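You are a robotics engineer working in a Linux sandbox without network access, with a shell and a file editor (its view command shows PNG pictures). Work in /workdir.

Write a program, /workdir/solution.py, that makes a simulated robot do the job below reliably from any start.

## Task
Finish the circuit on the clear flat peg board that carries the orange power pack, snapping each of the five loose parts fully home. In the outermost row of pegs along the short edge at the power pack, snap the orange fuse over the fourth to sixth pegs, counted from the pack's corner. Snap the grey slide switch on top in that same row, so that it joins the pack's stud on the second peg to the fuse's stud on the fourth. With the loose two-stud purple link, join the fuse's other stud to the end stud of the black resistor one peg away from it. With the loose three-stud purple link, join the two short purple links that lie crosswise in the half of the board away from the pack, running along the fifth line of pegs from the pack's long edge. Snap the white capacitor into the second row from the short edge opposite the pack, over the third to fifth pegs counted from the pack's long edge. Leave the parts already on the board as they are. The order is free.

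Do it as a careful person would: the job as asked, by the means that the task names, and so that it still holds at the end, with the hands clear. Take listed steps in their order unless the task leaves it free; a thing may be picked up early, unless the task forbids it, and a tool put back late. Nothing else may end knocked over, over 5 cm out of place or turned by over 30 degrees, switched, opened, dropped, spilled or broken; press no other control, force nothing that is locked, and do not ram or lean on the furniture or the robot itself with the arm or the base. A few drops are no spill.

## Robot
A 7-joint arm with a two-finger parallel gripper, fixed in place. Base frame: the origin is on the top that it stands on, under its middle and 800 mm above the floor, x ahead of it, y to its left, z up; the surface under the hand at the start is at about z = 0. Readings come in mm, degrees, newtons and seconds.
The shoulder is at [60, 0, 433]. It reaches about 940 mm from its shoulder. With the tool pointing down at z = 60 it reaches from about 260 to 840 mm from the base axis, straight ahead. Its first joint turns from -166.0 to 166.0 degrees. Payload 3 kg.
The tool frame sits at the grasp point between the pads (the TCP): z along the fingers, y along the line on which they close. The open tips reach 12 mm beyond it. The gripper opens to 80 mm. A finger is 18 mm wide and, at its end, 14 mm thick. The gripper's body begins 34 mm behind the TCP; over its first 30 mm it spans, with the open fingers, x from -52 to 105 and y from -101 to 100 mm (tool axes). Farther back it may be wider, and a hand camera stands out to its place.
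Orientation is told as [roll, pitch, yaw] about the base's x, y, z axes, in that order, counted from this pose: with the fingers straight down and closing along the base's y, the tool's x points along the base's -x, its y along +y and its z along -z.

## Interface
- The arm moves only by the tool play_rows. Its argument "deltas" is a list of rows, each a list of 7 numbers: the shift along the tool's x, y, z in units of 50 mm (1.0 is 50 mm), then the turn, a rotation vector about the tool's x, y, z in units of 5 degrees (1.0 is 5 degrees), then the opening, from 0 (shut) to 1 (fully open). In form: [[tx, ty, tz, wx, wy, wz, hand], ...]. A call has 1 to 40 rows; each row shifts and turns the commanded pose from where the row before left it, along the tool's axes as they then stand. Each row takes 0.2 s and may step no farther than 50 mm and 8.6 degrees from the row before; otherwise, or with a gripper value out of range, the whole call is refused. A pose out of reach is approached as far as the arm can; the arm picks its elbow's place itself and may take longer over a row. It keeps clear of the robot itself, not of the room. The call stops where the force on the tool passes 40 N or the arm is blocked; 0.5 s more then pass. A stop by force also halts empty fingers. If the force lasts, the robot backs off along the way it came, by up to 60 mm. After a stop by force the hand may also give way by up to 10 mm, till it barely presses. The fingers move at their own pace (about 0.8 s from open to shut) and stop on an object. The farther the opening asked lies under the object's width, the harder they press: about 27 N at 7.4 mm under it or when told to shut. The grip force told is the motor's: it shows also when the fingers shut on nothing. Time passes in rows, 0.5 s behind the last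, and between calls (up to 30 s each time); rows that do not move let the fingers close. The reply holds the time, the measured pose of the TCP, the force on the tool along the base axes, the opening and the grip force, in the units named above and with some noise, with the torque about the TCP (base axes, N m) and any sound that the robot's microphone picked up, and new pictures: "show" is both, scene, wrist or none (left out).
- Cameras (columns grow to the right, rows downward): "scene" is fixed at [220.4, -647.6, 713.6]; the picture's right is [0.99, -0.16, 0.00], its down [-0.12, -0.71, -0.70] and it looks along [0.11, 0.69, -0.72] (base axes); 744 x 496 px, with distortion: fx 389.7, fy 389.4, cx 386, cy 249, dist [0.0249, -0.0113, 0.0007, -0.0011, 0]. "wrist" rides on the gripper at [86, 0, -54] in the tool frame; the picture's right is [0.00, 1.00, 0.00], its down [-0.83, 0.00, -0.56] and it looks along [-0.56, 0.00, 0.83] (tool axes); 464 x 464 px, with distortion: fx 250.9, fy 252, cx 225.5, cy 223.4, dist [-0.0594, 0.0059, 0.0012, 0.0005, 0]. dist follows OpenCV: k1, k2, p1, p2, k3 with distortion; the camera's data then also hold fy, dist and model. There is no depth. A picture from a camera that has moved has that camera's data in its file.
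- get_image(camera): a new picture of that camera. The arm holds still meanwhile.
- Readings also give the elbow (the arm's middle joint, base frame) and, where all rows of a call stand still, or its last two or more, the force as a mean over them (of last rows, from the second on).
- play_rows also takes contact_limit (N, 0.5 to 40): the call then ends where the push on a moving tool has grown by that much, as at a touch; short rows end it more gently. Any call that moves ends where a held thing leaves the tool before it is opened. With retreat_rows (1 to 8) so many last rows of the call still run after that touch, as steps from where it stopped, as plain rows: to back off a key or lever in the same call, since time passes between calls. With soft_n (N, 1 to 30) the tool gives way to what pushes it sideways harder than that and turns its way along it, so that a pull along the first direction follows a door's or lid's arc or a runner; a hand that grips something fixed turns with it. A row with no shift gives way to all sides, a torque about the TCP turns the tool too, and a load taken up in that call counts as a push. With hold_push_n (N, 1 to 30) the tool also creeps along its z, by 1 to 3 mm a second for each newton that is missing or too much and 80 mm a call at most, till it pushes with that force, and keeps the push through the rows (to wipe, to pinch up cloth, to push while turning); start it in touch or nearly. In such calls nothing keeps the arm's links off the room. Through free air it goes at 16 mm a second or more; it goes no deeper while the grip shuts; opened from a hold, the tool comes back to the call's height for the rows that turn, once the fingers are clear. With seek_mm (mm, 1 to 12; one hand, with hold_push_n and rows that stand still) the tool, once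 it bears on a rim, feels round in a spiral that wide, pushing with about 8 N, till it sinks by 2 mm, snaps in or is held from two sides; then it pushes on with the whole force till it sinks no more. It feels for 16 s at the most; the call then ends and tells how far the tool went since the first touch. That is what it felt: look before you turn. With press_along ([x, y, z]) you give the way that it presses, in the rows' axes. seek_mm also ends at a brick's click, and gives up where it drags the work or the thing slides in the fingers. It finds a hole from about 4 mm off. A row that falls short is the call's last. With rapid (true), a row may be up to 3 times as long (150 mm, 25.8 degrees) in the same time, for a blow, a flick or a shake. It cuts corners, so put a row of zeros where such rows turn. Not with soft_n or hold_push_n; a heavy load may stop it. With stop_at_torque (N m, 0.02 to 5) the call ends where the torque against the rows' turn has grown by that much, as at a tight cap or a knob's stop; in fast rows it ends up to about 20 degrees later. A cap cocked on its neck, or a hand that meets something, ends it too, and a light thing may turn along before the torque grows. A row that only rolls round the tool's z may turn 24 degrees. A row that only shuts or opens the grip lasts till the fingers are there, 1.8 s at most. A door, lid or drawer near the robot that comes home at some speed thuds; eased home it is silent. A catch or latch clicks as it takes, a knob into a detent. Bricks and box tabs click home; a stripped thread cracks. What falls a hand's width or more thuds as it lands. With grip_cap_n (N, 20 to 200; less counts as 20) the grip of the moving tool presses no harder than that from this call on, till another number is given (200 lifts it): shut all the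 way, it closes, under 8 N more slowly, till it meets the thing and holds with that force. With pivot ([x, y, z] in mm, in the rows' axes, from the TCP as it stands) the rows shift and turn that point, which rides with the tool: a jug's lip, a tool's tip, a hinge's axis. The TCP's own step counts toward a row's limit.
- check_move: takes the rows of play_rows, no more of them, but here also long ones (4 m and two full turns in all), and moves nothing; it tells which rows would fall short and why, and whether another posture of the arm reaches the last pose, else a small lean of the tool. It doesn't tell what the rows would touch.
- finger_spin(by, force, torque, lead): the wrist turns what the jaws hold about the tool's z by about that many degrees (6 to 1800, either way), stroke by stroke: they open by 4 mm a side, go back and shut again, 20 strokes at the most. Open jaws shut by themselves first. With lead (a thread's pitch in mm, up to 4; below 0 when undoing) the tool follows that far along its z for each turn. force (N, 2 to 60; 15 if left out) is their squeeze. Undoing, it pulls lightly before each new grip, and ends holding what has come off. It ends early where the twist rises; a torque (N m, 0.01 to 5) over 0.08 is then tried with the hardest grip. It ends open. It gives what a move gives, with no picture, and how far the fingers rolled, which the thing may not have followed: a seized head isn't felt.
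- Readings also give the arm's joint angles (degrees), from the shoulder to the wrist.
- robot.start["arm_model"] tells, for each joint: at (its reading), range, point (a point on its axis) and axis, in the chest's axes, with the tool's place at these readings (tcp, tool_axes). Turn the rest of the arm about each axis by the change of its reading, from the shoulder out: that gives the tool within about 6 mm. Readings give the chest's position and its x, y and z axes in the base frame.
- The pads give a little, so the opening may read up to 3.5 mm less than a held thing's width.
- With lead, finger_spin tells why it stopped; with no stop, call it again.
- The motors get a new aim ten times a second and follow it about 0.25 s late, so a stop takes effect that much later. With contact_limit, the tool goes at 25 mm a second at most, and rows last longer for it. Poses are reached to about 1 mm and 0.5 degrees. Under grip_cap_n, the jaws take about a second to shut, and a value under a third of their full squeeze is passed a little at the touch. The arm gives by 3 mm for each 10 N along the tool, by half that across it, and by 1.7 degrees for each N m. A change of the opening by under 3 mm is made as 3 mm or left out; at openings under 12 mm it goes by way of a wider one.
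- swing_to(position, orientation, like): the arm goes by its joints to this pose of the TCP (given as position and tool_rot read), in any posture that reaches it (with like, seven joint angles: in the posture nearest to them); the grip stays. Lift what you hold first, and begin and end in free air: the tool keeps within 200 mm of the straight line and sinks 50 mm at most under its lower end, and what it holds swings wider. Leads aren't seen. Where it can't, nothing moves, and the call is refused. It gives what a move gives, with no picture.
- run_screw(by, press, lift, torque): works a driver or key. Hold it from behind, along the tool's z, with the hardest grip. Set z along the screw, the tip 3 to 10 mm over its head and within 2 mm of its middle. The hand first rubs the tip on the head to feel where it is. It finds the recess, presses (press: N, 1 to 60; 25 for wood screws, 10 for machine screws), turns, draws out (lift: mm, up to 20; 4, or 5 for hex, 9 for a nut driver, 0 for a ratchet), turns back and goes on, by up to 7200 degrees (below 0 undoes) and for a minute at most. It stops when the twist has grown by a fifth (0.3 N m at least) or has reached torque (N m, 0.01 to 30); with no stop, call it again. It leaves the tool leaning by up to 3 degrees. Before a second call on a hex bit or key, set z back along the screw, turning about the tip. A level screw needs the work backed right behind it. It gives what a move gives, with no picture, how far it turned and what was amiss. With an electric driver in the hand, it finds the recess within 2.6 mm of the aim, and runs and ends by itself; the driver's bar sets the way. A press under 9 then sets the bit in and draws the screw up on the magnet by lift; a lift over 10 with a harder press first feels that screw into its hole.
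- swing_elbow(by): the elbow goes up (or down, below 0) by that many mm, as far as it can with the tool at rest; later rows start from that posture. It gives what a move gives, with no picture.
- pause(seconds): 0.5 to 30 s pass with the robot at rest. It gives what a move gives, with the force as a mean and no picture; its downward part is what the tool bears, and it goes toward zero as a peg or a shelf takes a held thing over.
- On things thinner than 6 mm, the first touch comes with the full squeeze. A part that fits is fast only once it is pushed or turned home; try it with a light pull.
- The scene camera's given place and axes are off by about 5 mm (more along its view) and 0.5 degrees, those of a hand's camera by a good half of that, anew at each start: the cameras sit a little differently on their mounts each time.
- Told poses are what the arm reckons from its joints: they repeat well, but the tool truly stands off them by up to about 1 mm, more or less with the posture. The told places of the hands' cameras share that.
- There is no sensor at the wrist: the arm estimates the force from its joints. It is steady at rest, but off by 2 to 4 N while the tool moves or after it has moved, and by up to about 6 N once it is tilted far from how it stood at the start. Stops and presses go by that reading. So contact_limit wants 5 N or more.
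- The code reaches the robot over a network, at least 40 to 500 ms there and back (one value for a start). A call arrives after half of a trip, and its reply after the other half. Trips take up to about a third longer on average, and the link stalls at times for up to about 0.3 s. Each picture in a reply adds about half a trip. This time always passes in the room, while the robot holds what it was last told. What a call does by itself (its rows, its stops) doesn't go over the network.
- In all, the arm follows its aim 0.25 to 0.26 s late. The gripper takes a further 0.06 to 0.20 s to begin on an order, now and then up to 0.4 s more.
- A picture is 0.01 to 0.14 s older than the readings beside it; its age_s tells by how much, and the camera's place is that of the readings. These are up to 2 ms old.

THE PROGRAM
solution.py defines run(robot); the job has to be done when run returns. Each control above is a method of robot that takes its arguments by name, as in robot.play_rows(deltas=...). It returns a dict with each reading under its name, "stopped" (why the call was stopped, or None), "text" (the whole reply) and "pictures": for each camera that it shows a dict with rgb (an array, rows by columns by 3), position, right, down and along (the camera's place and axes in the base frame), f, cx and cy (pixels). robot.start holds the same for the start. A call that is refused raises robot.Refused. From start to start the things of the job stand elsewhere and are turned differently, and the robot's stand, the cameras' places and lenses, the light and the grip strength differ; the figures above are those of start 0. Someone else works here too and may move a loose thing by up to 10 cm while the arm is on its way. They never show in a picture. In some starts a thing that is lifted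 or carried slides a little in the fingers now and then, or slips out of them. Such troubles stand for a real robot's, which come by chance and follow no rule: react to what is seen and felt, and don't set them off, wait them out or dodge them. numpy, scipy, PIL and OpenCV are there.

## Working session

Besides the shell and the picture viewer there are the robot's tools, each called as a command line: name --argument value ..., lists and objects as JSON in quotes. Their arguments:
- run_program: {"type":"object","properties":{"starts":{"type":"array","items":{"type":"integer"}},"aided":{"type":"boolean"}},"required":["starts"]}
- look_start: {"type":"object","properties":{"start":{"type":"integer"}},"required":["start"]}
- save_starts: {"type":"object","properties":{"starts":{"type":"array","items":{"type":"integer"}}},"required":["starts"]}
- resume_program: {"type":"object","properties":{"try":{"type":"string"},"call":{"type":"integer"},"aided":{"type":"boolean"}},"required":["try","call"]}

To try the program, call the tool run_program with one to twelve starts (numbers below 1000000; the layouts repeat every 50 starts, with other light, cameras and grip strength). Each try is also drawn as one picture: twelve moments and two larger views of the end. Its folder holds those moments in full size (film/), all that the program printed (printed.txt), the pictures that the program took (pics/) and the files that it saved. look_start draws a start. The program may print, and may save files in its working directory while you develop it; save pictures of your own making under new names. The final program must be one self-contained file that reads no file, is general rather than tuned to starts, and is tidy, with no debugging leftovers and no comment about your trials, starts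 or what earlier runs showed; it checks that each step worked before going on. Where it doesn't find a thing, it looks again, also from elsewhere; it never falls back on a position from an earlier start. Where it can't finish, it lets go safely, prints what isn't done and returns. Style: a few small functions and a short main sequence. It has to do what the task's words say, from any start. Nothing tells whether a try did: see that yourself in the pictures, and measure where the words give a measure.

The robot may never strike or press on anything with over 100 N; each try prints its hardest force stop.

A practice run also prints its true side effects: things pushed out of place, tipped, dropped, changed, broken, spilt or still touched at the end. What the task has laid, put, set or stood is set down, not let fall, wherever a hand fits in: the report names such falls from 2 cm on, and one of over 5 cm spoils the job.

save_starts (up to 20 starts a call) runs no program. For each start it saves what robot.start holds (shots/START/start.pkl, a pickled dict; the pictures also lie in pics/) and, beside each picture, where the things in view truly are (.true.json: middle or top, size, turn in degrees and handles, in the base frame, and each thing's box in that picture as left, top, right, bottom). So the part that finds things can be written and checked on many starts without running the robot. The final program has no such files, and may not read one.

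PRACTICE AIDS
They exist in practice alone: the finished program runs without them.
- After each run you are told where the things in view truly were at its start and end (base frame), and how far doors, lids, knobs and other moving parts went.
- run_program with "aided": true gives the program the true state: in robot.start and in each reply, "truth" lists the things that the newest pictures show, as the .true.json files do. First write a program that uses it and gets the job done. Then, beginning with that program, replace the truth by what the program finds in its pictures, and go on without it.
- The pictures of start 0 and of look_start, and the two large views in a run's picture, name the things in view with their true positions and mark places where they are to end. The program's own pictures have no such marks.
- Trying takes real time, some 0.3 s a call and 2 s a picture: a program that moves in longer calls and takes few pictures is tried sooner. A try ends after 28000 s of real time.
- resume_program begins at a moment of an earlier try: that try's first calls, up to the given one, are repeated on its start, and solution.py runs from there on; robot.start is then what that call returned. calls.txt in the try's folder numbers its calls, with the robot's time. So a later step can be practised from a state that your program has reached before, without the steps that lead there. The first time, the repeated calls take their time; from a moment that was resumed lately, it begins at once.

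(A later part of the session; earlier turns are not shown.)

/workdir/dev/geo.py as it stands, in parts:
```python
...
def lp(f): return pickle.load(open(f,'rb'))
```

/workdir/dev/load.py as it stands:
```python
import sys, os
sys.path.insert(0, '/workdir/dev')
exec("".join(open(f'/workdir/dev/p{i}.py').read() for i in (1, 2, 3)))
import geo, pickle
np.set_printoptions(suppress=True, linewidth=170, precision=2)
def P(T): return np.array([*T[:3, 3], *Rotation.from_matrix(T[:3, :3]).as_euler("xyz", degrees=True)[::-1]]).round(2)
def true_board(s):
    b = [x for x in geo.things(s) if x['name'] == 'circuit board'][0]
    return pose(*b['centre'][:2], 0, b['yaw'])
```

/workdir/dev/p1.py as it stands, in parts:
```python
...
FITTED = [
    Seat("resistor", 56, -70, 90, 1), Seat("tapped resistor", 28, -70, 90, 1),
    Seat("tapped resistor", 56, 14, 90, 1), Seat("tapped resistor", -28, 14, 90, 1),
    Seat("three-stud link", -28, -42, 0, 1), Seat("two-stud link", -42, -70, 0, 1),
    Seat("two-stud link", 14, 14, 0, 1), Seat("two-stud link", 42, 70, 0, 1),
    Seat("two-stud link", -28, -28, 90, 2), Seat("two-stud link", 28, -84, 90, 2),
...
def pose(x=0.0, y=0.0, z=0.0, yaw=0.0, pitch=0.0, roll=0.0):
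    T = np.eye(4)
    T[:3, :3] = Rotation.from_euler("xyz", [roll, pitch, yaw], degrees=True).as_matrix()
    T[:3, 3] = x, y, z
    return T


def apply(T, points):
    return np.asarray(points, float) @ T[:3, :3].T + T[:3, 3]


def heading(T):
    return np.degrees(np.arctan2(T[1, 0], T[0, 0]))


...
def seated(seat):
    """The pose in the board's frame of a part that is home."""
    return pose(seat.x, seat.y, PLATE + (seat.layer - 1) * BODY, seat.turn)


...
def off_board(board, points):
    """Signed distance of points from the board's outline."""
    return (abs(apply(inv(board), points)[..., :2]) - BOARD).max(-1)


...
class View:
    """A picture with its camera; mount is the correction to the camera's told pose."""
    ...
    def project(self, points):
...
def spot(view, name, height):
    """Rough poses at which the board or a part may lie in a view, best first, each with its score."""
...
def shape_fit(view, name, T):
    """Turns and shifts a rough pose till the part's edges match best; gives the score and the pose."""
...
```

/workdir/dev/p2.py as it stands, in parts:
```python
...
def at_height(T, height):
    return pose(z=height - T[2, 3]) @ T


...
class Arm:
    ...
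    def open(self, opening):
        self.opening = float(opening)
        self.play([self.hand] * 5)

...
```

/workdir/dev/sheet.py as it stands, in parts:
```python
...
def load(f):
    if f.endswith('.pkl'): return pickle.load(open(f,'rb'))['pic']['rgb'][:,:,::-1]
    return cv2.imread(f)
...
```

```bash
cd /workdir; cat > tmp/t10.py <<'E'
exec(open('/workdir/dev/load.py').read())
import glob,re
for f in sorted(glob.glob('runs/0[12]*/log.txt')):
    ls=open(f).read().split('\n'); out=[]
    for i,l in enumerate(ls):
        if 'place/look PIC' in l or ('place' in l and 'PIC' in l):
            for k in ls[i+1:i+4]:
                if 'refine' in k and 'board' not in k:
                    d=np.array(re.findall(r'\[([-\d. ]+)\]',k)[1].split(),float)
                    if abs(d[:3]).max()>1.0 or abs(d[3:]).max()>1: out.append((k.split()[1][:3],d.tolist(),k.split("'")[1]))
                    break
    if out: print(f[5:-8],out)
NAMES={'three-stud link':'upper medium link','two-stud link':'short link','switch':'slide switch module','fuse':'fuse module','capacitor':'capacitor module'}
data=[]
for d in sorted(glob.glob('runs/030_*')):
    for n in pickle.load(open(d+'/notes.pkl','rb')):
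        got=None
        for k in n['files']:
            tr=geo.lp(f'{d}/v{k:03d}.pkl')['truth'] or []
            Bs=[x for x in tr if x['name']=='circuit board']
            B=pose(*Bs[0]['centre'][:2],0,Bs[0]['yaw']) if Bs else n['board']
            for x in tr:
                if x['name']==NAMES[n['name']] and 'centre' in x and norm(x['centre'][:2]-n['goal'][:2,3])<130 and x['centre'][2]<60 and not any(norm(apply(B@seated(s),[0,0,5])-x['centre'])<4 and s.name==n['name'] and abs(np.sin(np.radians(x['yaw']+90-heading(B@seated(s)))))*0==0 for s in FITTED): got=x
        moved=norm((B-n['board'])[:2,3])
        print(d[9:],n['name'],got and (got['centre'],got['yaw'],got.get('tilt'),got['foot_top_z']),'off',got and round(off_board(B,got['centre'])),'moved',round(moved))
        if got and moved<3: data.append(dict(n,dir=d,truth=got))
pickle.dump(data,open('tmp/drops.pkl','wb'))
E
python3 tmp/t10.py
```

```text
011_start13 [('fus', [1.82, 0.35, -0.02, 0.73, 0.55, 0.0], '3/4'), ('two', [1.29, 0.15, -0.17, 0.29, -0.47, -0.0], '3/3')]
012_start14 [('fus', [-0.18, -0.89, -0.02, -1.02, 0.27, 0.0], '4/4'), ('two', [2.81, 0.09, -0.08, -0.51, 0.03, 0.0], '3/3'), ('swi', [-1.04, -0.52, 0.08, 0.29, 0.1, 0.0], '3/4')]
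012_start2 [('thr', [0.7, 0.16, -1.38, -0.05, -0.3, -0.0], '5/5'), ('thr', [1.91, -0.15, -0.38, -0.08, -1.06, 0.0], '5/5'), ('fus', [1.73, 0.24, -0.04, 0.28, 0.62, 0.0], '3/4'), ('two', [1.3, 0.14, -0.15, 0.03, -0.25, -0.0], '3/3')]
012_start4 [('two', [-1.07, 0.08, 0.1, -0.25, 0.14, 0.0], '3/3')]
017_start14 [('two', [1.5, -0.25, -0.16, -0.26, -0.16, 0.0], '3/3')]
026_start0 [('swi', [-1.16, -0.15, 0.18, 0.3, 0.53, 0.0], '3/4')]
026_start14 [('cap', [2.08, -0.43, -0.39, 0.41, -1.0, 0.0], '4/4')]
026_start5 [('fus', [1.46, 0.93, 0.21, 0.42, -0.45, 0.0], '4/4')]
start13 capacitor ([406.0, 621.0, 10.0], -7.0, 0, [4.0, 16.0]) off -49 moved 0
start13 two-stud link ([438.0, 551.0, 14.0], 83.0, 25, [1.0, 27.0]) off -58 moved 0
start13 fuse ([435.0, 509.0, 14.0], -33.0, 16, [1.0, 27.0]) off -33 moved 0
start13 switch ([504.0, 459.0, 12.0], 170.0, 9, [1.0, 23.0]) off -41 moved 0
start13 three-stud link ([564.0, 531.0, 21.0], 32.0, 7, [11.0, 31.0]) off -42 moved 0
start16 fuse ([724.0, 122.0, 9.0], -17.0, 4, [1.0, 16.0]) off -19 moved 1
start16 three-stud link ([519.0, 272.0, 10.0], -6.0, 36, [2.0, 19.0]) off -20 moved 1
start16 switch ([560.0, 144.0, 14.0], -155.0, 11, [2.0, 26.0]) off -25 moved 1
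start16 capacitor ([574.0, 217.0, 19.0], -175.0, 14, [4.0, 35.0]) off -58 moved 1
start16 two-stud link ([633.0, 294.0, 12.0], 105.0, 31, [2.0, 23.0]) off -56 moved 1
start60 two-stud link ([80.0, -588.0, 6.0], 166.0, 10, [-1.0, 13.0]) off 3 moved 0
start60 capacitor ([305.0, -481.0, 19.0], -59.0, 17, [2.0, 36.0]) off -62 moved 0
start60 switch ([267.0, -572.0, 27.0], 59.0, 24, [7.0, 46.0]) off -38 moved 98
start60 fuse ([207.0, -643.0, 10.0], -173.0, 0, [5.0, 15.0]) off -24 moved 98
start60 three-stud link ([234.0, -435.0, 5.0], -118.0, 0, [0.0, 10.0]) off 20 moved 98
start63 two-stud link ([432.0, 513.0, 9.0], -29.0, 174, [1.0, 16.0]) off -32 moved 0
start63 capacitor ([393.0, 572.0, 12.0], 170.0, 5, [3.0, 21.0]) off -32 moved 0
start63 three-stud link ([507.0, 394.0, 9.0], 170.0, 161, [2.0, 17.0]) off -47 moved 75
start63 fuse ([582.0, 532.0, 8.0], 24.0, 4, [-1.0, 16.0]) off 14 moved 75
start63 switch ([420.0, 538.0, 11.0], 158.0, 21, [2.0, 19.0]) off -64 moved 75
start66 two-stud link ([683.0, 194.0, 12.0], -164.0, 86, [1.0, 23.0]) off -38 moved 1
start66 fuse ([618.0, 330.0, 12.0], 129.0, 12, [-1.0, 25.0]) off -17 moved 1
start66 capacitor ([635.0, 105.0, 10.0], -5.0, 11, [0.0, 21.0]) off -41 moved 1
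start66 three-stud link ([523.0, 263.0, 8.0], -162.0, 17, [2.0, 15.0]) off -22 moved 1
start9 switch ([516.0, -251.0, 12.0], -144.0, 4, [4.0, 20.0]) off -84 moved 0
start9 two-stud link ([358.0, -317.0, 18.0], 37.0, 39, [0.0, 36.0]) off -30 moved 0
```

```bash
cd /workdir; cat > tmp/t11.py <<'E'
exec(open('/workdir/dev/load.py').read())
data=pickle.load(open('tmp/drops.pkl','rb'))
rows=[]
for n in data:
    t=n['truth']; c=np.array(t['centre']); out=[]
    for k in n['files']:
        v=View(geo.lp(f"{n['dir']}/v{k:03d}.pkl")['pic'],n['mount'])
        hits=[h for h in spot(v,n['name'],14) if norm(h[1][:2,3]-c[:2])<16]
        if hits:
            sh,T=shape_fit(v,n['name'],at_height(hits[0][1],c[2]-5)); out.append(f"{hits[0][0]*100:.0f}/{sh*100:.0f}")
        else: out.append('  -  ')
    print(n['dir'][14:],n['name'][:5],f"z{c[2]:.0f} t{t['tilt']}",*out)
    if 'link' in n['name']:
        ims=[]
        for k in n['files'][4:]:
            v=View(geo.lp(f"{n['dir']}/v{k:03d}.pkl")['pic'],n['mount']); u,w=np.clip(v.project(c).astype(int),55,409)
            ims.append(cv2.resize(v.rgb[w-55:w+55,u-55:u+55,::-1],(190,190),interpolation=cv2.INTER_CUBIC))
        rows.append(np.hstack(ims))
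if len(rows)%2: rows.append(0*rows[0])
cv2.imwrite('tmp/a.png',np.vstack([np.hstack(rows[i:i+2]) for i in range(0,len(rows),2)]))
E
time python3 tmp/t11.py
```

```text
13 capac z10 t0 59/50 76/62 74/63 74/63 67/61 72/57 77/63 48/50
13 two-s z14 t25 51/33 45/29 29/49 54/52 51/38 43/34 33/24 58/26
13 fuse z14 t16 74/56 77/59 77/59 78/60 64/52 71/49 73/50 70/54
13 switc z12 t9 34/49 40/54 37/59 30/54   -     -   45/45 43/50
13 three z21 t7   -   45/54 68/55 49/47 52/42 62/43 54/44   -  
16 fuse z9 t4 83/62 85/67 82/66 79/65 73/60 82/63 85/65 77/59
16 three z10 t36 62/37 64/41 71/59 78/65 70/45 67/46 71/42 58/23
16 switc z14 t11 49/64 33/59 48/53 40/46 49/39 35/49 42/53 39/62
16 capac z19 t14 61/42 62/39 52/36 33/15 36/30 48/42 58/31 58/43
16 two-s z12 t31 56/40 56/51 52/58 55/45 39/30 54/51 50/57 50/40
60 two-s z6 t10 38/72 76/73 66/73 51/74 47/60 70/77 78/66 40/70
60 capac z19 t17 44/34 52/52 63/57 53/52 63/53 59/54 58/55 45/33
63 two-s z9 t174 35/57 48/51 49/54 43/63 28/55 55/58 52/35 34/48
63 capac z12 t5 56/57 67/57 70/59 53/48 45/39 56/47 73/58 69/59
66 two-s z12 t86 40/17 44/20 41/13 43/20 48/20 38/14 57/38 39/15
66 fuse z12 t12 49/63 70/71 62/53 28/54 59/49 59/49 70/65 59/62
66 capac z10 t11 51/52   -   59/60 55/58 55/48 56/59 54/47 54/56
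66 three z8 t17 81/56 82/52 80/62 78/65 65/64 67/58 79/46 80/43
9 switc z12 t4 31/48 47/48 36/47 27/50   -   46/50 42/49   -  
9 two-s z18 t39 47/51 47/35 29/27 43/29 37/21 39/28 52/39 49/46[ WARN:0@83.266] global loadsave.cpp:1063 imwrite_ Unsupported depth image for selected encoder is fallbacked to CV_8U.

real	1m23.437s
user	1m22.649s
sys	0m1.059s
```

View /workdir/tmp/a.png

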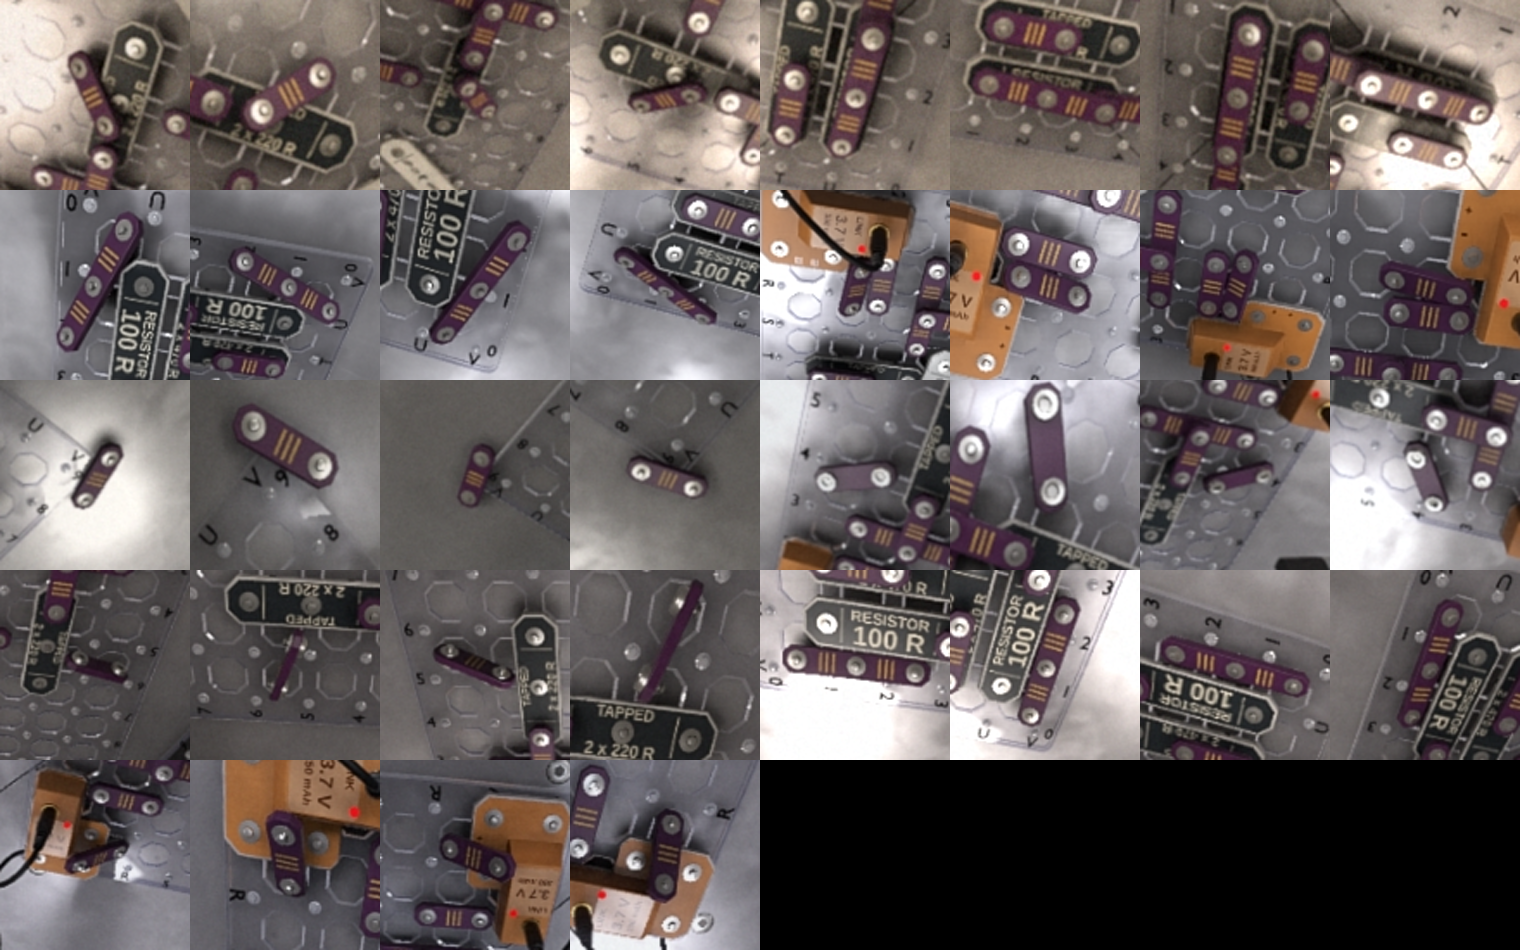

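```bash
cd /workdir && cat dev/build.sh && wc -l dev/p1.py dev/p2.py dev/p3.py dev/dbg.py && cat dev/p1.py
```

```text
#!/bin/bash
cd /workdir; cat dev/p1.py dev/p2.py dev/p3.py "$@" > solution.py; python3 -c "import ast;ast.parse(open('solution.py').read())"; wc -l solution.py
  398 dev/p1.py
  166 dev/p2.py
  385 dev/p3.py
   55 dev/dbg.py
 1004 total
"""Snaps five loose parts into the clear peg board that carries the power pack.

Lengths are in mm, angles in degrees, and a pose is a 4 x 4 matrix. The board's frame lies on the
table under its middle, with y along the long edge and the pack in the corner of negative x and y.
A part's frame lies under its middle, with x along it. The hand's frame lies at the grasp point,
with z up the fingers and the camera on the side of negative x.
"""
import re
from collections import Counter, namedtuple
from functools import lru_cache
from itertools import islice

import cv2
import numpy as np
from numpy.linalg import inv, norm
from scipy.optimize import least_squares
from scipy.spatial import cKDTree
from scipy.spatial.transform import Rotation

Kind = namedtuple("Kind", "length width studs colour ink likeness", defaults=[None])
Seat = namedtuple("Seat", "name x y turn layer grip after", defaults=[0, None])
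Grip = namedtuple("Grip", "at side skew lean", defaults=[0, 0])

PURPLE, ORANGE, BLACK, GREY = (105, 40, 100), (235, 120, 50), (45, 50, 50), (115, 128, 125)
WHITE, SILVER, YELLOW = (215, 215, 210), (170, 170, 170), (225, 170, 90)
KINDS = {
    "two-stud link": Kind(42, 13, (-14, 14), PURPLE, None, (0.58, 0.54)),
    "three-stud link": Kind(70, 13, (-28, 0, 28), PURPLE, None, (0.58, 0.54)),
    "fuse": Kind(78, 22, (-28, 28), ORANGE, BLACK, (0.6, 0.45)),
    "switch": Kind(78, 22, (-28, 28), GREY, WHITE, (0.6, 0.33)),
    "capacitor": Kind(78, 22, (-28, 28), WHITE, BLACK, (0.6, 0.58)),
    "resistor": Kind(78, 22, (-28, 28), BLACK, WHITE),
    "tapped resistor": Kind(78, 22, (-28, 0, 28), BLACK, WHITE),
}
FITTED = [
    Seat("resistor", 56, -70, 90, 1), Seat("tapped resistor", 28, -70, 90, 1),
    Seat("tapped resistor", 56, 14, 90, 1), Seat("tapped resistor", -28, 14, 90, 1),
    Seat("three-stud link", -28, -42, 0, 1), Seat("two-stud link", -42, -70, 0, 1),
    Seat("two-stud link", 14, 14, 0, 1), Seat("two-stud link", 42, 70, 0, 1),
    Seat("two-stud link", -28, -28, 90, 2), Seat("two-stud link", 28, -84, 90, 2),
    Seat("two-stud link", 56, -28, 90, 2),
]
WANTED = [
    Seat("fuse", 28, -126, 0, 1, grip=-24),
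    Seat("switch", -28, -126, 0, 2, after="fuse"),
    Seat("capacitor", 0, 98, 0, 1),
    Seat("two-stud link", 56, -112, 90, 2, grip=-4, after="fuse"),
    Seat("three-stud link", 28, 42, 90, 2),
]
BOARD = np.array([97.5, 139.5])  # half its size
PLATE, BODY, STUD = 4.5, 7.5, 2.5  # heights of the board, of a part and of a stud on it
BLOCKS = [(0, 0, 100, 142, 7), (-70, -112, 26, 27, 32), (-88, -98, 32, 45, 62)]  # pegs, pack, lead: middle, half size, height
FINE = 4  # samples per mm in close matching
BLUR = 0.7  # the camera's blur in pixels

SHOULDER = np.array([60.0, 0.0])
WRIST = (0, 0, 207)
REACH = (305, 748)  # distances of the wrist from the shoulder at which the hand works well
TWIST = (-108, 200)  # the wrist's range about the line from the shoulder
TIP = 11.8  # from the grasp point to the fingertips
GAP = 2.8  # the fingertips stay this far above a held part's foot, clear of the pegs
SAFE = 95  # height at which the empty hand clears all on the board
CARRY = 36  # height of a carried part's foot, clear of all on the board but the lead
PALM = ([(x, y, 34) for x in (-35, 0, 35) for y in range(-105, 106, 15)]
        + [(x, y, 34) for x in (-110, -70, 52) for y in (-25, 0, 25)])
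HANDLES = np.array(sorted(([x, y, PLATE] for x in range(-91, 92, 7) for y in range(-112, 113, 28)), key=norm))
TRIES = 6
SHIFTS = sorted(np.mgrid[-280:281:10, -280:281:10].reshape(2, -1).T, key=norm)


class Setback(Exception):
    """A step didn't work out."""


# Geometry

def pose(x=0.0, y=0.0, z=0.0, yaw=0.0, pitch=0.0, roll=0.0):
    T = np.eye(4)
    T[:3, :3] = Rotation.from_euler("xyz", [roll, pitch, yaw], degrees=True).as_matrix()
    T[:3, 3] = x, y, z
    return T


def apply(T, points):
    return np.asarray(points, float) @ T[:3, :3].T + T[:3, 3]


def heading(T):
    return np.degrees(np.arctan2(T[1, 0], T[0, 0]))


def wrap(angle, middle=0.0):
    return (angle - middle + 180) % 360 - 180 + middle


def seated(seat):
    """The pose in the board's frame of a part that is home."""
    return pose(seat.x, seat.y, PLATE + (seat.layer - 1) * BODY, seat.turn)


def grid(half_x, half_y, scale):
    nx, ny = round(half_x * scale), round(half_y * scale)
    y, x = np.mgrid[-ny:ny + 1, -nx:nx + 1] / scale
    return np.dstack([x, y, 0 * x])


def outline(name, T, points):
    """Signed distance of points from the eight-sided outline of a part that lies at T."""
    kind = KINDS[name]
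    x, y, _ = np.moveaxis(abs(apply(inv(T), points)), -1, 0)
    dx, dy = x - kind.length / 2, y - kind.width / 2
    return np.maximum(np.maximum(dx, dy), (dx + dy + 0.275 * kind.width) / np.sqrt(2))


def spine(name, T):
    """Points along the middle line of a part that lies at T."""
    return apply(T, [[x, 0, 0] for x in np.linspace(-0.5, 0.5, 5) * KINDS[name].length])


def fingers(hand, opening):
    """The corners of the fingers' ends."""
    across = opening / 2 + np.array([0, 14])
    return apply(hand, [[x, y, z] for x in (-9, 9) for y in (*across, *-across) for z in (-TIP, 8)])


def gripping(grip):
    """The hand's pose in the frame of a part that it grips; a leaning hand has its lowest corner at the place."""
    tips = pose(grip.at, yaw=grip.side + grip.skew) @ pose(-grip.lean / 5.5, 0, GAP + grip.lean / 10, pitch=grip.lean)
    return tips @ pose(z=TIP)


def grips(name):
    """Ways to grip a part, the plainest first. A part that is gripped askew turns square as the fingers shut."""
    places = [(part * (KINDS[name].length / 2 - 12), 0) for part in (0, -0.5, 0.5, -1, 1)]
    places += [(0, skew) for skew in (-20, 20, -40, 40)]
    ways = [Grip(at, side, skew, lean) for at, skew in places for side in (0, 180) for lean in (0, 12, 24, 32, 40)]
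    return sorted(ways, key=lambda grip: abs(grip.at) + abs(grip.skew) + grip.lean)


def opening_for(name, grip):
    return KINDS[name].width + 8 + 0.8 * abs(grip.skew)


def is_bare(points, margin):
    """Which points of the board stay clear of all parts, also when the circuit is finished."""
    return np.all([outline(seat.name, seated(seat), points) > margin for seat in FITTED + WANTED], 0)


def off_board(board, points):
    """Signed distance of points from the board's outline."""
    return (abs(apply(inv(board), points)[..., :2]) - BOARD).max(-1)


# Seeing

class View:
    """A picture with its camera; mount is the correction to the camera's told pose."""

    def __init__(self, picture, mount=np.eye(4), on_hand=True):
        self.rgb = np.asarray(picture["rgb"], np.float32)
        self.told = np.eye(4)
        self.told[:3] = np.column_stack([picture[k] for k in ("right", "down", "along", "position")])
        self.camera = self.told @ mount
        self.focal = np.array([picture["f"], picture.get("fy", picture["f"])])
        self.centre = np.array([picture["cx"], picture["cy"]])
        self.dist = picture.get("dist", np.zeros(5))
        self.clear = np.zeros(self.rgb.shape[:2], np.uint8)
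        self.clear[3:-3, 3:-3] = 1
        if on_hand:
            self.clear[round(self.centre[1] + 0.24 * self.focal[1]):] = 0

    def project(self, points):
        local = apply(inv(self.camera), points)
        x, y = np.moveaxis(np.clip(local[..., :2] / np.maximum(local[..., 2:], 1e-3), -3, 3), -1, 0)
        r2 = np.minimum(x * x + y * y, 4.0)
        k1, k2, p1, p2, k3 = self.dist
        gain = 1 + r2 * (k1 + r2 * (k2 + r2 * k3))
        u = x * gain + 2 * p1 * x * y + p2 * (r2 + 2 * x * x)
        v = y * gain + 2 * p2 * x * y + p1 * (r2 + 2 * y * y)
        return np.stack([u, v], -1) * self.focal + self.centre

    def shows(self, points):
        u, v = np.moveaxis(np.clip(self.project(points), 0, np.array(self.clear.shape[::-1]) - 1).astype(int), -1, 0)
        return self.clear[v, u] > 0

    def mask(self, name, T, clear):
        """Marks the pixels of a part between the fingers as fit or unfit for use."""
        x, y = KINDS[name].length / 2 + 4, KINDS[name].width / 2 + 6
        corners = self.project(apply(T, [[x, y, BODY], [x, -y, BODY], [-x, -y, BODY], [-x, y, BODY]]))
        cv2.fillConvexPoly(self.clear, corners.astype(np.int32), int(clear))

    def sample(self, points):
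        pixels = self.project(points).astype(np.float32)
        return cv2.remap(self.rgb, pixels, None, cv2.INTER_CUBIC, borderMode=cv2.BORDER_REPLICATE)


def paint(image, points, name, T, scale):
    """Draws the top face of a part that lies at T into an image whose pixels lie at points."""
    kind = KINDS[name]
    x, y, _ = np.moveaxis(apply(inv(T), points), -1, 0)

    def fill(distance, colour):
        cover = np.clip(0.5 - distance * scale, 0, 1)[..., None]
        image[:] = image * (1 - cover) + cover * colour

    def bar(at, half_x, half_y):
        return np.maximum(abs(x - at) - half_x, abs(y) - half_y)

    edge = outline(name, T, points)
    if kind.ink:
        fill(edge, WHITE)
        fill(edge + 1.0, kind.colour)
        for at in (-21.25, 21.25):
            fill(bar(at, 0.4, 7.7), kind.ink)
    else:
        fill(edge, kind.colour)
        for at in np.add.outer(kind.studs[1:], (-17, -14, -11)).ravel():
            fill(bar(at, 0.7, 4.6), YELLOW)
    if name == "switch":
        fill(bar(0, 9, 4.5), BLACK)
    for at in kind.studs:
        fill(np.hypot(x - at, y) - 4.5, SILVER)


def tones(image, wide):
    """Local contrast in brightness and in two hues, free of exposure, shadow and colour cast."""
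    r, g, b = np.moveaxis(np.log(np.maximum(image, 0) + 20), -1, 0)
    tone = np.dstack([(r + g + b) / 3, 3 * ((r + b) / 2 - g), 1.5 * (r - b)]).astype(np.float32)
    return cv2.GaussianBlur(tone, (0, 0), 0.6) - cv2.GaussianBlur(tone, (0, 0), wide)


@lru_cache(None)
def pattern(name, yaw, ground):
    """The tones of the board or of a part as seen from afar, and where they count."""
    step, half = (4, 152) if name == "board" else (2, 60)
    points = apply(pose(yaw=-yaw), grid(half, half, 1))
    x, y, _ = np.moveaxis(points, -1, 0)
    image = np.full(points.shape, ground, np.float32)
    if name == "board":
        image[(abs(x + 70) < 23) & (abs(y + 112) < 24) | (abs(x + 81) < 12) & (abs(y + 86) < 26)] = ORANGE
        for seat in FITTED:
            paint(image, points, seat.name, seated(seat), 1)
        inside = (abs(x) < 100) & (abs(y + 20) < 125)
    else:
        paint(image, points, name, pose(), 1)
        if name == "capacitor":
            image[(abs(x) < 20) & (abs(y) < 2)] = 150
        inside = outline(name, pose(), points) < 10
    mask = inside[::step, ::step].astype(np.float32)
    image = tones(cv2.GaussianBlur(image, (0, 0), 1.3)[::step, ::step], 4.5) * mask[..., None]
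    return image / norm(image), mask


def spot(view, name, height):
    """Rough poses at which the board or a part may lie in a view, best first, each with its score."""
    step, yaws = (4, range(0, 360, 5)) if name == "board" else (2, range(0, 180, 10))
    middle = SHOULDER if name == "board" else view.camera[:2, 3]
    points = apply(pose(*middle, height), grid(250 * step, 250 * step, 1 / step))
    detail = np.sqrt(abs(np.linalg.det(np.stack(np.gradient(view.project(points), axis=(0, 1)), -1))))
    valid = view.shows(points) & (detail > 0.4) & (detail < 20)
    if not valid.any():
        return []
    left, top, w, h = cv2.boundingRect(valid.astype(np.uint8))
    valid, points = valid[top:top + h, left:left + w], points[top:top + h, left:left + w]
    image = tones(view.sample(points), 4.5) * valid[..., None]
    energy = (image ** 2).sum(-1) + 0.04 ** 2
    best, turn = np.zeros(valid.shape), np.zeros(valid.shape)
    for yaw in yaws:
        for ground in (135, 330) if name == "capacitor" else (150,):
            model, mask = pattern(name, yaw, ground)
            score = sum(cv2.filter2D(image[..., c], -1, model[..., c], borderType=0) for c in range(3))
            score /= np.sqrt(cv2.filter2D(energy, -1, mask))
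            turn[score > best] = yaw
            best = np.maximum(best, score)
    tops = (best == cv2.dilate(best, np.ones((21, 21)))) & (best > 0.25) & valid
    hits = [(score, pose(x, y, 0, yaw)) for score, (x, y, _), yaw in zip(best[tops], points[tops], turn[tops])]
    return sorted(hits, key=lambda hit: -hit[0])


def edges(image):
    """Edge strength and direction, the same whichever side is the brighter."""
    gy, gx = np.gradient(cv2.GaussianBlur(np.sqrt(np.maximum(image, 0)), (0, 0), 1.0), axis=(0, 1))
    field = np.dstack([(gx * gx - gy * gy).sum(-1), (2 * gx * gy).sum(-1)])
    return (field / (norm(field, axis=-1, keepdims=True) + 1e-9) ** 0.65).astype(np.float32)


@lru_cache(None)
def face(name, margin, scale):
    points = grid(KINDS[name].length / 2 + margin, KINDS[name].width / 2 + margin, scale)
    image = np.full(points.shape, 140 if scale == FINE else 100, np.float32)
    paint(image, points, name, pose(), scale)
    return image


def expected_edges(view, name, T, at, margin, scale):
    """The edges of a part's face, blurred as the view blurs them at a place along it."""
    pixels = view.project(apply(T, [[at, 0, BODY], [at + 1, 0, BODY], [at, 1, BODY]]))
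    blur = np.minimum(BLUR * scale / (norm(pixels[1:] - pixels[0], axis=1) + 1e-6), 10)
    return edges(cv2.GaussianBlur(face(name, margin, scale), (0, 0), blur[0], sigmaY=blur[1]))


def seen_edges(view, name, T, margin, scale):
    points = grid(KINDS[name].length / 2 + margin, KINDS[name].width / 2 + margin, scale)
    return edges(view.sample(apply(T @ pose(z=BODY), points)))


def match(seen, model):
    """The best score of the model in what is seen, and its offset from the middle in samples."""
    scores = cv2.matchTemplate(seen, model, cv2.TM_CCORR_NORMED)
    j, i = np.unravel_index(scores.argmax(), scores.shape)
    if not (0 < i < scores.shape[1] - 1 and 0 < j < scores.shape[0] - 1):
        return 0.0, np.zeros(2)
    top = [(a - c) / (2 * (a - 2 * b + c) - 1e-9) for a, b, c in (scores[j, i - 1:i + 2], scores[j - 1:j + 2, i])]
    return scores[j, i], np.array([i, j]) + top - (np.array(scores.shape[::-1]) - 1) / 2


def shape_fit(view, name, T):
    """Turns and shifts a rough pose till the part's edges match best; gives the score and the pose."""
    model = expected_edges(view, name, T, 0, 7, 2)
    fits = []
    for yaw in range(-45, 46, 3):
        score, shift = match(seen_edges(view, name, T @ pose(yaw=yaw), 17, 2), model)
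        fits.append((score, T @ pose(yaw=yaw) @ pose(*shift / 2)))
    return max(fits, key=lambda fit: fit[0])


def recognise(view, name, wanted):
    """The whole parts of a kind in a view, at poses that are wanted, as (score, pose), best first."""
    kind, found = KINDS[name], []
    ends = [[side * (kind.length / 2 + 10), 0, BODY] for side in (-1, 1)]
    for tone, rough in [hit for hit in spot(view, name, 5) if hit[0] > kind.likeness[0] and wanted(hit[1])][:4]:
        shape, T = shape_fit(view, name, rough)
        if shape > kind.likeness[1] and view.shows(apply(T, ends)).all():
            found.append((tone + shape, T))
    return sorted(found, key=lambda hit: -hit[0])


def marks(name):
    """The studs and printed lines of a part: place along it, half length and half width."""
    kind = KINDS[name]
    lines = [(at, 2, 12.5) for at in (-21.25, 21.25)] if kind.ink else [(at - 14, 5.5, 7.5) for at in kind.studs[1:]]
    return lines + [(at, 5.5, 5.5) for at in kind.studs]


def sight(view, parts, T, play):
    """Seeks each open mark of parts, given in the frame T, within play; gives rows of place, pixel and score."""
    found = []
    for name, place in parts:
        seen = seen_edges(view, name, T @ place, 3 + play, FINE)
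        for at, half_x, half_y in marks(name):
            point = apply(place, [at, 0, BODY])
            covered = any(above[2, 3] > place[2, 3] and outline(other, above, point) < 5 for other, above in parts)
            if covered or not view.shows(apply(T @ place, [[at - half_x, 0, BODY], [at + half_x, 0, BODY]])).all():
                continue
            model = expected_edges(view, name, T @ place, at, 3, FINE)
            left, right = (round(model.shape[1] // 2 + (at + side * half_x) * FINE) for side in (-1, 1))
            top, bottom = (round(model.shape[0] // 2 + side * half_y * FINE) for side in (-1, 1))
            more = 2 * play * FINE + 1
            score, shift = match(seen[top:bottom + more, left:right + more], model[top:bottom + 1, left:right + 1])
            found.append([*point, *view.project(apply(T @ place, [at, 0, BODY] + np.append(shift / FINE, 0))), score])
    return np.reshape(found, (-1, 6))


def refine(views, parts, T, freedom, plays, mount_freedom=np.zeros(6)):
    """Fits the frame T of some parts, and the camera's mount if it is free, to the parts' marks.

    The freedoms tell how far each pose may be off. Gives the frame and, for each view, which marks agree.
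    """
    scale = np.concatenate([freedom, mount_freedom])
    cameras = [view.camera for view in views]

    def misses(change):
        for view, camera, found in zip(views, cameras, sightings):
            view.camera = camera @ pose(*(change * scale)[6:])
            yield view.project(apply(T @ pose(*(change * scale)[:6]), found[:, :3])) - found[:, 3:5]

    def residuals(change, tolerance):
        weights = np.maximum(np.concatenate(sightings)[:, 5:] - 0.3, 0.01) / 0.2
        miss = np.concatenate(list(misses(change)))
        return np.append(weights * miss / (1 + (norm(miss, axis=1, keepdims=True) / tolerance) ** 2) ** 0.45, change)

    change = np.zeros(12)
    for play in plays:
        sightings = [sight(view, parts, T @ pose(*(change * scale)[:6]), play) for view in views]
        for tolerance in (10.0, 3.0, 1.0):
            change = least_squares(residuals, change, args=[tolerance]).x
        agree = [(norm(miss, axis=1) < 1.6) & (found[:, 5] > 0.4) for miss, found in zip(misses(change), sightings)]
    return T @ pose(*(change * scale)[:6]), agree


def dark_places(views, board):
    """Places round the board where the views show something dark in place of the bare table."""
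    points = apply(pose(*board[:2, 3]), grid(600, 600, 0.1))
    shown = np.array([view.shows(points) for view in views])
    greys = np.array([cv2.medianBlur(view.sample(points).mean(-1).clip(0, 255).astype(np.uint8), 5) for view in views])
    votes = (np.where(greys > 0.55 * np.median(greys[shown]), 1, -1) * shown).sum(0)
    return points[(votes < 0) & (off_board(board, points) > 10)]
```

```bash
cd /workdir && cat dev/p2.py
```

```text
# Moving

def polar(T):
    """A hand pose about the shoulder: distance, bearing, height, twist, pitch and roll."""
    x, y = T[:2, 3] - SHOULDER
    bearing = np.degrees(np.arctan2(y, x))
    roll, pitch, yaw = Rotation.from_matrix(T[:3, :3]).as_euler("xyz", degrees=True)
    return np.array([np.hypot(x, y), bearing, T[2, 3], wrap(yaw - bearing, np.mean(TWIST)), pitch, roll])


def from_polar(distance, bearing, height, twist=0.0, pitch=0.0, roll=0.0):
    return pose(*SHOULDER, yaw=bearing) @ pose(distance, 0, height, twist, pitch, roll)


def route(start, goal, step=35.0):
    """Hand poses from start to goal that curve round the robot and keep the wrist in its range."""
    first, last = polar(start), polar(goal)
    change = last - first
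    length = norm([change[0], change[2], np.radians(change[1]) * max(first[0], last[0])])
    turn = abs(change[1] + change[3]) + norm(change[4:])
    count = int(max(length / step, turn / 7)) + 1
    return [from_polar(*(first + change * (i + 1) / count)) for i in range(count)]


def at_height(T, height):
    return pose(z=height - T[2, 3]) @ T


def perch(T, height=150, twist=None):
    """The upright hand pose high above a pose, or as near to that as the arm reaches."""
    distance, bearing, _, own_twist, _, _ = polar(T)
    return from_polar(np.clip(distance, 355, 730), bearing, height, own_twist if twist is None else twist)


def pressings(point, shift):
    """Hand poses that can press on a point all along a shift, leaning where it is too near or too far."""
    near, far = sorted(norm(point[:2] + part * shift - SHOULDER) for part in (0, 1))
    bearing = polar(pose(*point[:2] + shift / 2))[1]
    if far > 735:
        ways = [(175, np.interp(far, [735, 800], [0, 16]))]
    elif near < 315:
        ways = [(0, np.interp(near, [200, 315], [28, 0]))]
    else:
        ways = [(twist, 0) for twist in (0, 90, 175, -85)]
    return [pose(*point, bearing + twist, lean) @ pose(-min(lean, 8), 0, TIP) for twist, lean in ways]


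class Arm:
    def __init__(self, robot):
        self.robot, self.reply = robot, robot.start
        self.opening = 80.0
        self.latched = 0

    @property
    def hand(self):
        return pose(*self.reply["position"], *self.reply["tool_rot"][::-1])

    @property
    def force(self):
        return np.array(self.reply["force"], float)

    def rows(self, path):
        tool = np.diag([-1.0, 1, -1, 1])
        steps = [tool @ inv(start) @ end @ tool for start, end in zip([self.hand] + path, path)]
        turns = [Rotation.from_matrix(step[:3, :3]).as_rotvec(degrees=True) for step in steps]
        return [np.r_[step[:3, 3] / 50, turn / 5, self.opening / 80].tolist() for step, turn in zip(steps, turns)]

    def play(self, path, **options):
        """Runs through hand poses, counting the parts heard to latch and unlatch; gives why the arm stopped early, or None."""
        rows = self.rows(path)
        for i in range(0, len(rows), 40):
            self.reply = self.robot.play_rows(deltas=rows[i:i + 40], **options)
            sounds = "".join(re.findall(r"heard:.*", self.reply["text"]))
            self.latched += sounds.count("snap") - sounds.count("pop")
            if self.reply["stopped"]:
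                break
        return self.reply["stopped"]

    def move(self, goal, within=3.0):
        """Goes to a pose and corrects what is left of the error."""
        ends = np.array([[-30, 0, 0], [30, 0, 0]])
        for _ in range(4):
            stopped = self.play(route(self.hand, goal) + [goal])
            if stopped:
                raise Setback(stopped)
            error = abs(apply(self.hand, ends) - apply(goal, ends)).max()
            if error < within:
                return
        if error > 5:
            raise Setback("a pose is out of reach")

    def rise(self, height=SAFE):
        if self.hand[2, 3] < height - 3:
            self.move(at_height(self.hand, height), within=5.0)

    def swing(self, goal):
        """Goes from one perch to another by the joints, which keeps the elbow upright; gives whether it has."""
        _, bearing, _, twist, _, _ = polar(goal)
        try:
            self.reply = self.robot.swing_to(position=goal[:3, 3].tolist(), orientation=[0, 0, float(heading(goal))],
                                             like=[float(bearing), 20, 0, 130, 0, 30, float(-twist)])
        except self.robot.Refused:
            return False
        return not self.reply["stopped"]

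    def leave_mast(self):
        """Comes away from the stand's mast. If the forearm lies round it, the hand passes behind it and rises first."""
        _, bearing, height, _, _, _ = polar(self.hand)
        detour = [(480, bearing, height), (480, 170, height)] + [(400, 180, 500, 0, -15), (330, 180, 650, 0, -30)] * 4
        while bearing > 90 and not self.swing(from_polar(480, 80, 280)) and detour:
            self.play(route(self.hand, from_polar(*detour.pop(0))))

    def soar(self, goal):
        """Takes the empty hand to a perch."""
        self.rise()
        if self.hand[2, 3] < 135:
            self.move(perch(self.hand), within=5.0)
        if not self.swing(goal):
            self.move(goal, within=5.0)

    def approach(self, goal, opening):
        """Takes the empty hand down to a pose from the perch above it."""
        self.soar(perch(goal))
        self.opening = float(opening)
        self.travel(goal, SAFE)

    def travel(self, goal, height):
        """Goes to a pose by way of a height."""
        self.rise(height)
        self.move(at_height(goal, max(height, goal[2, 3])), within=5.0)
        if goal[2, 3] < height:
            self.move(goal, within=2.0)

    def touch(self, goal):
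        """Creeps toward a pose till the hand meets something; gives whether it has."""
        return bool(self.play(route(self.hand, goal, 1.0), contact_limit=6.5))

    def open(self, opening):
        self.opening = float(opening)
        self.play([self.hand] * 5)

    def press(self, goal, aslant):
        """Pushes down toward a pose till a snap or 28 N, then eases off. Aslant is the sideways share of the push."""
        rest, latched, sunk = self.force, self.latched, np.zeros(3)
        self.touch(goal)
        for _ in range(25):
            push = self.force - rest
            if self.latched > latched or push[2] > 28:
                break
            step = np.append(0.2 * (push[:2] + aslant * push[2]), -1.5)
            sunk += step
            self.play([pose(*step) @ self.hand] * 2)
        eased = pose(*-sunk) @ self.hand
        self.play(route(self.hand, eased, 4.0) + [pose(z=15) @ eased])

    def drag(self, start, shift):
        """Presses the shut fingers down at a pose and slides what lies there over the table."""
        self.open(0)
        self.move(pose(z=14) @ start)
        if not self.touch(pose(z=-5) @ start):
            raise Setback("there was nothing to slide")
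        self.play([self.hand] * 5, hold_push_n=13)
        self.play([pose(*shift * part) @ self.hand for part in np.linspace(0, 1, int(norm(shift) / 5) + 2)])
        self.rise()
```

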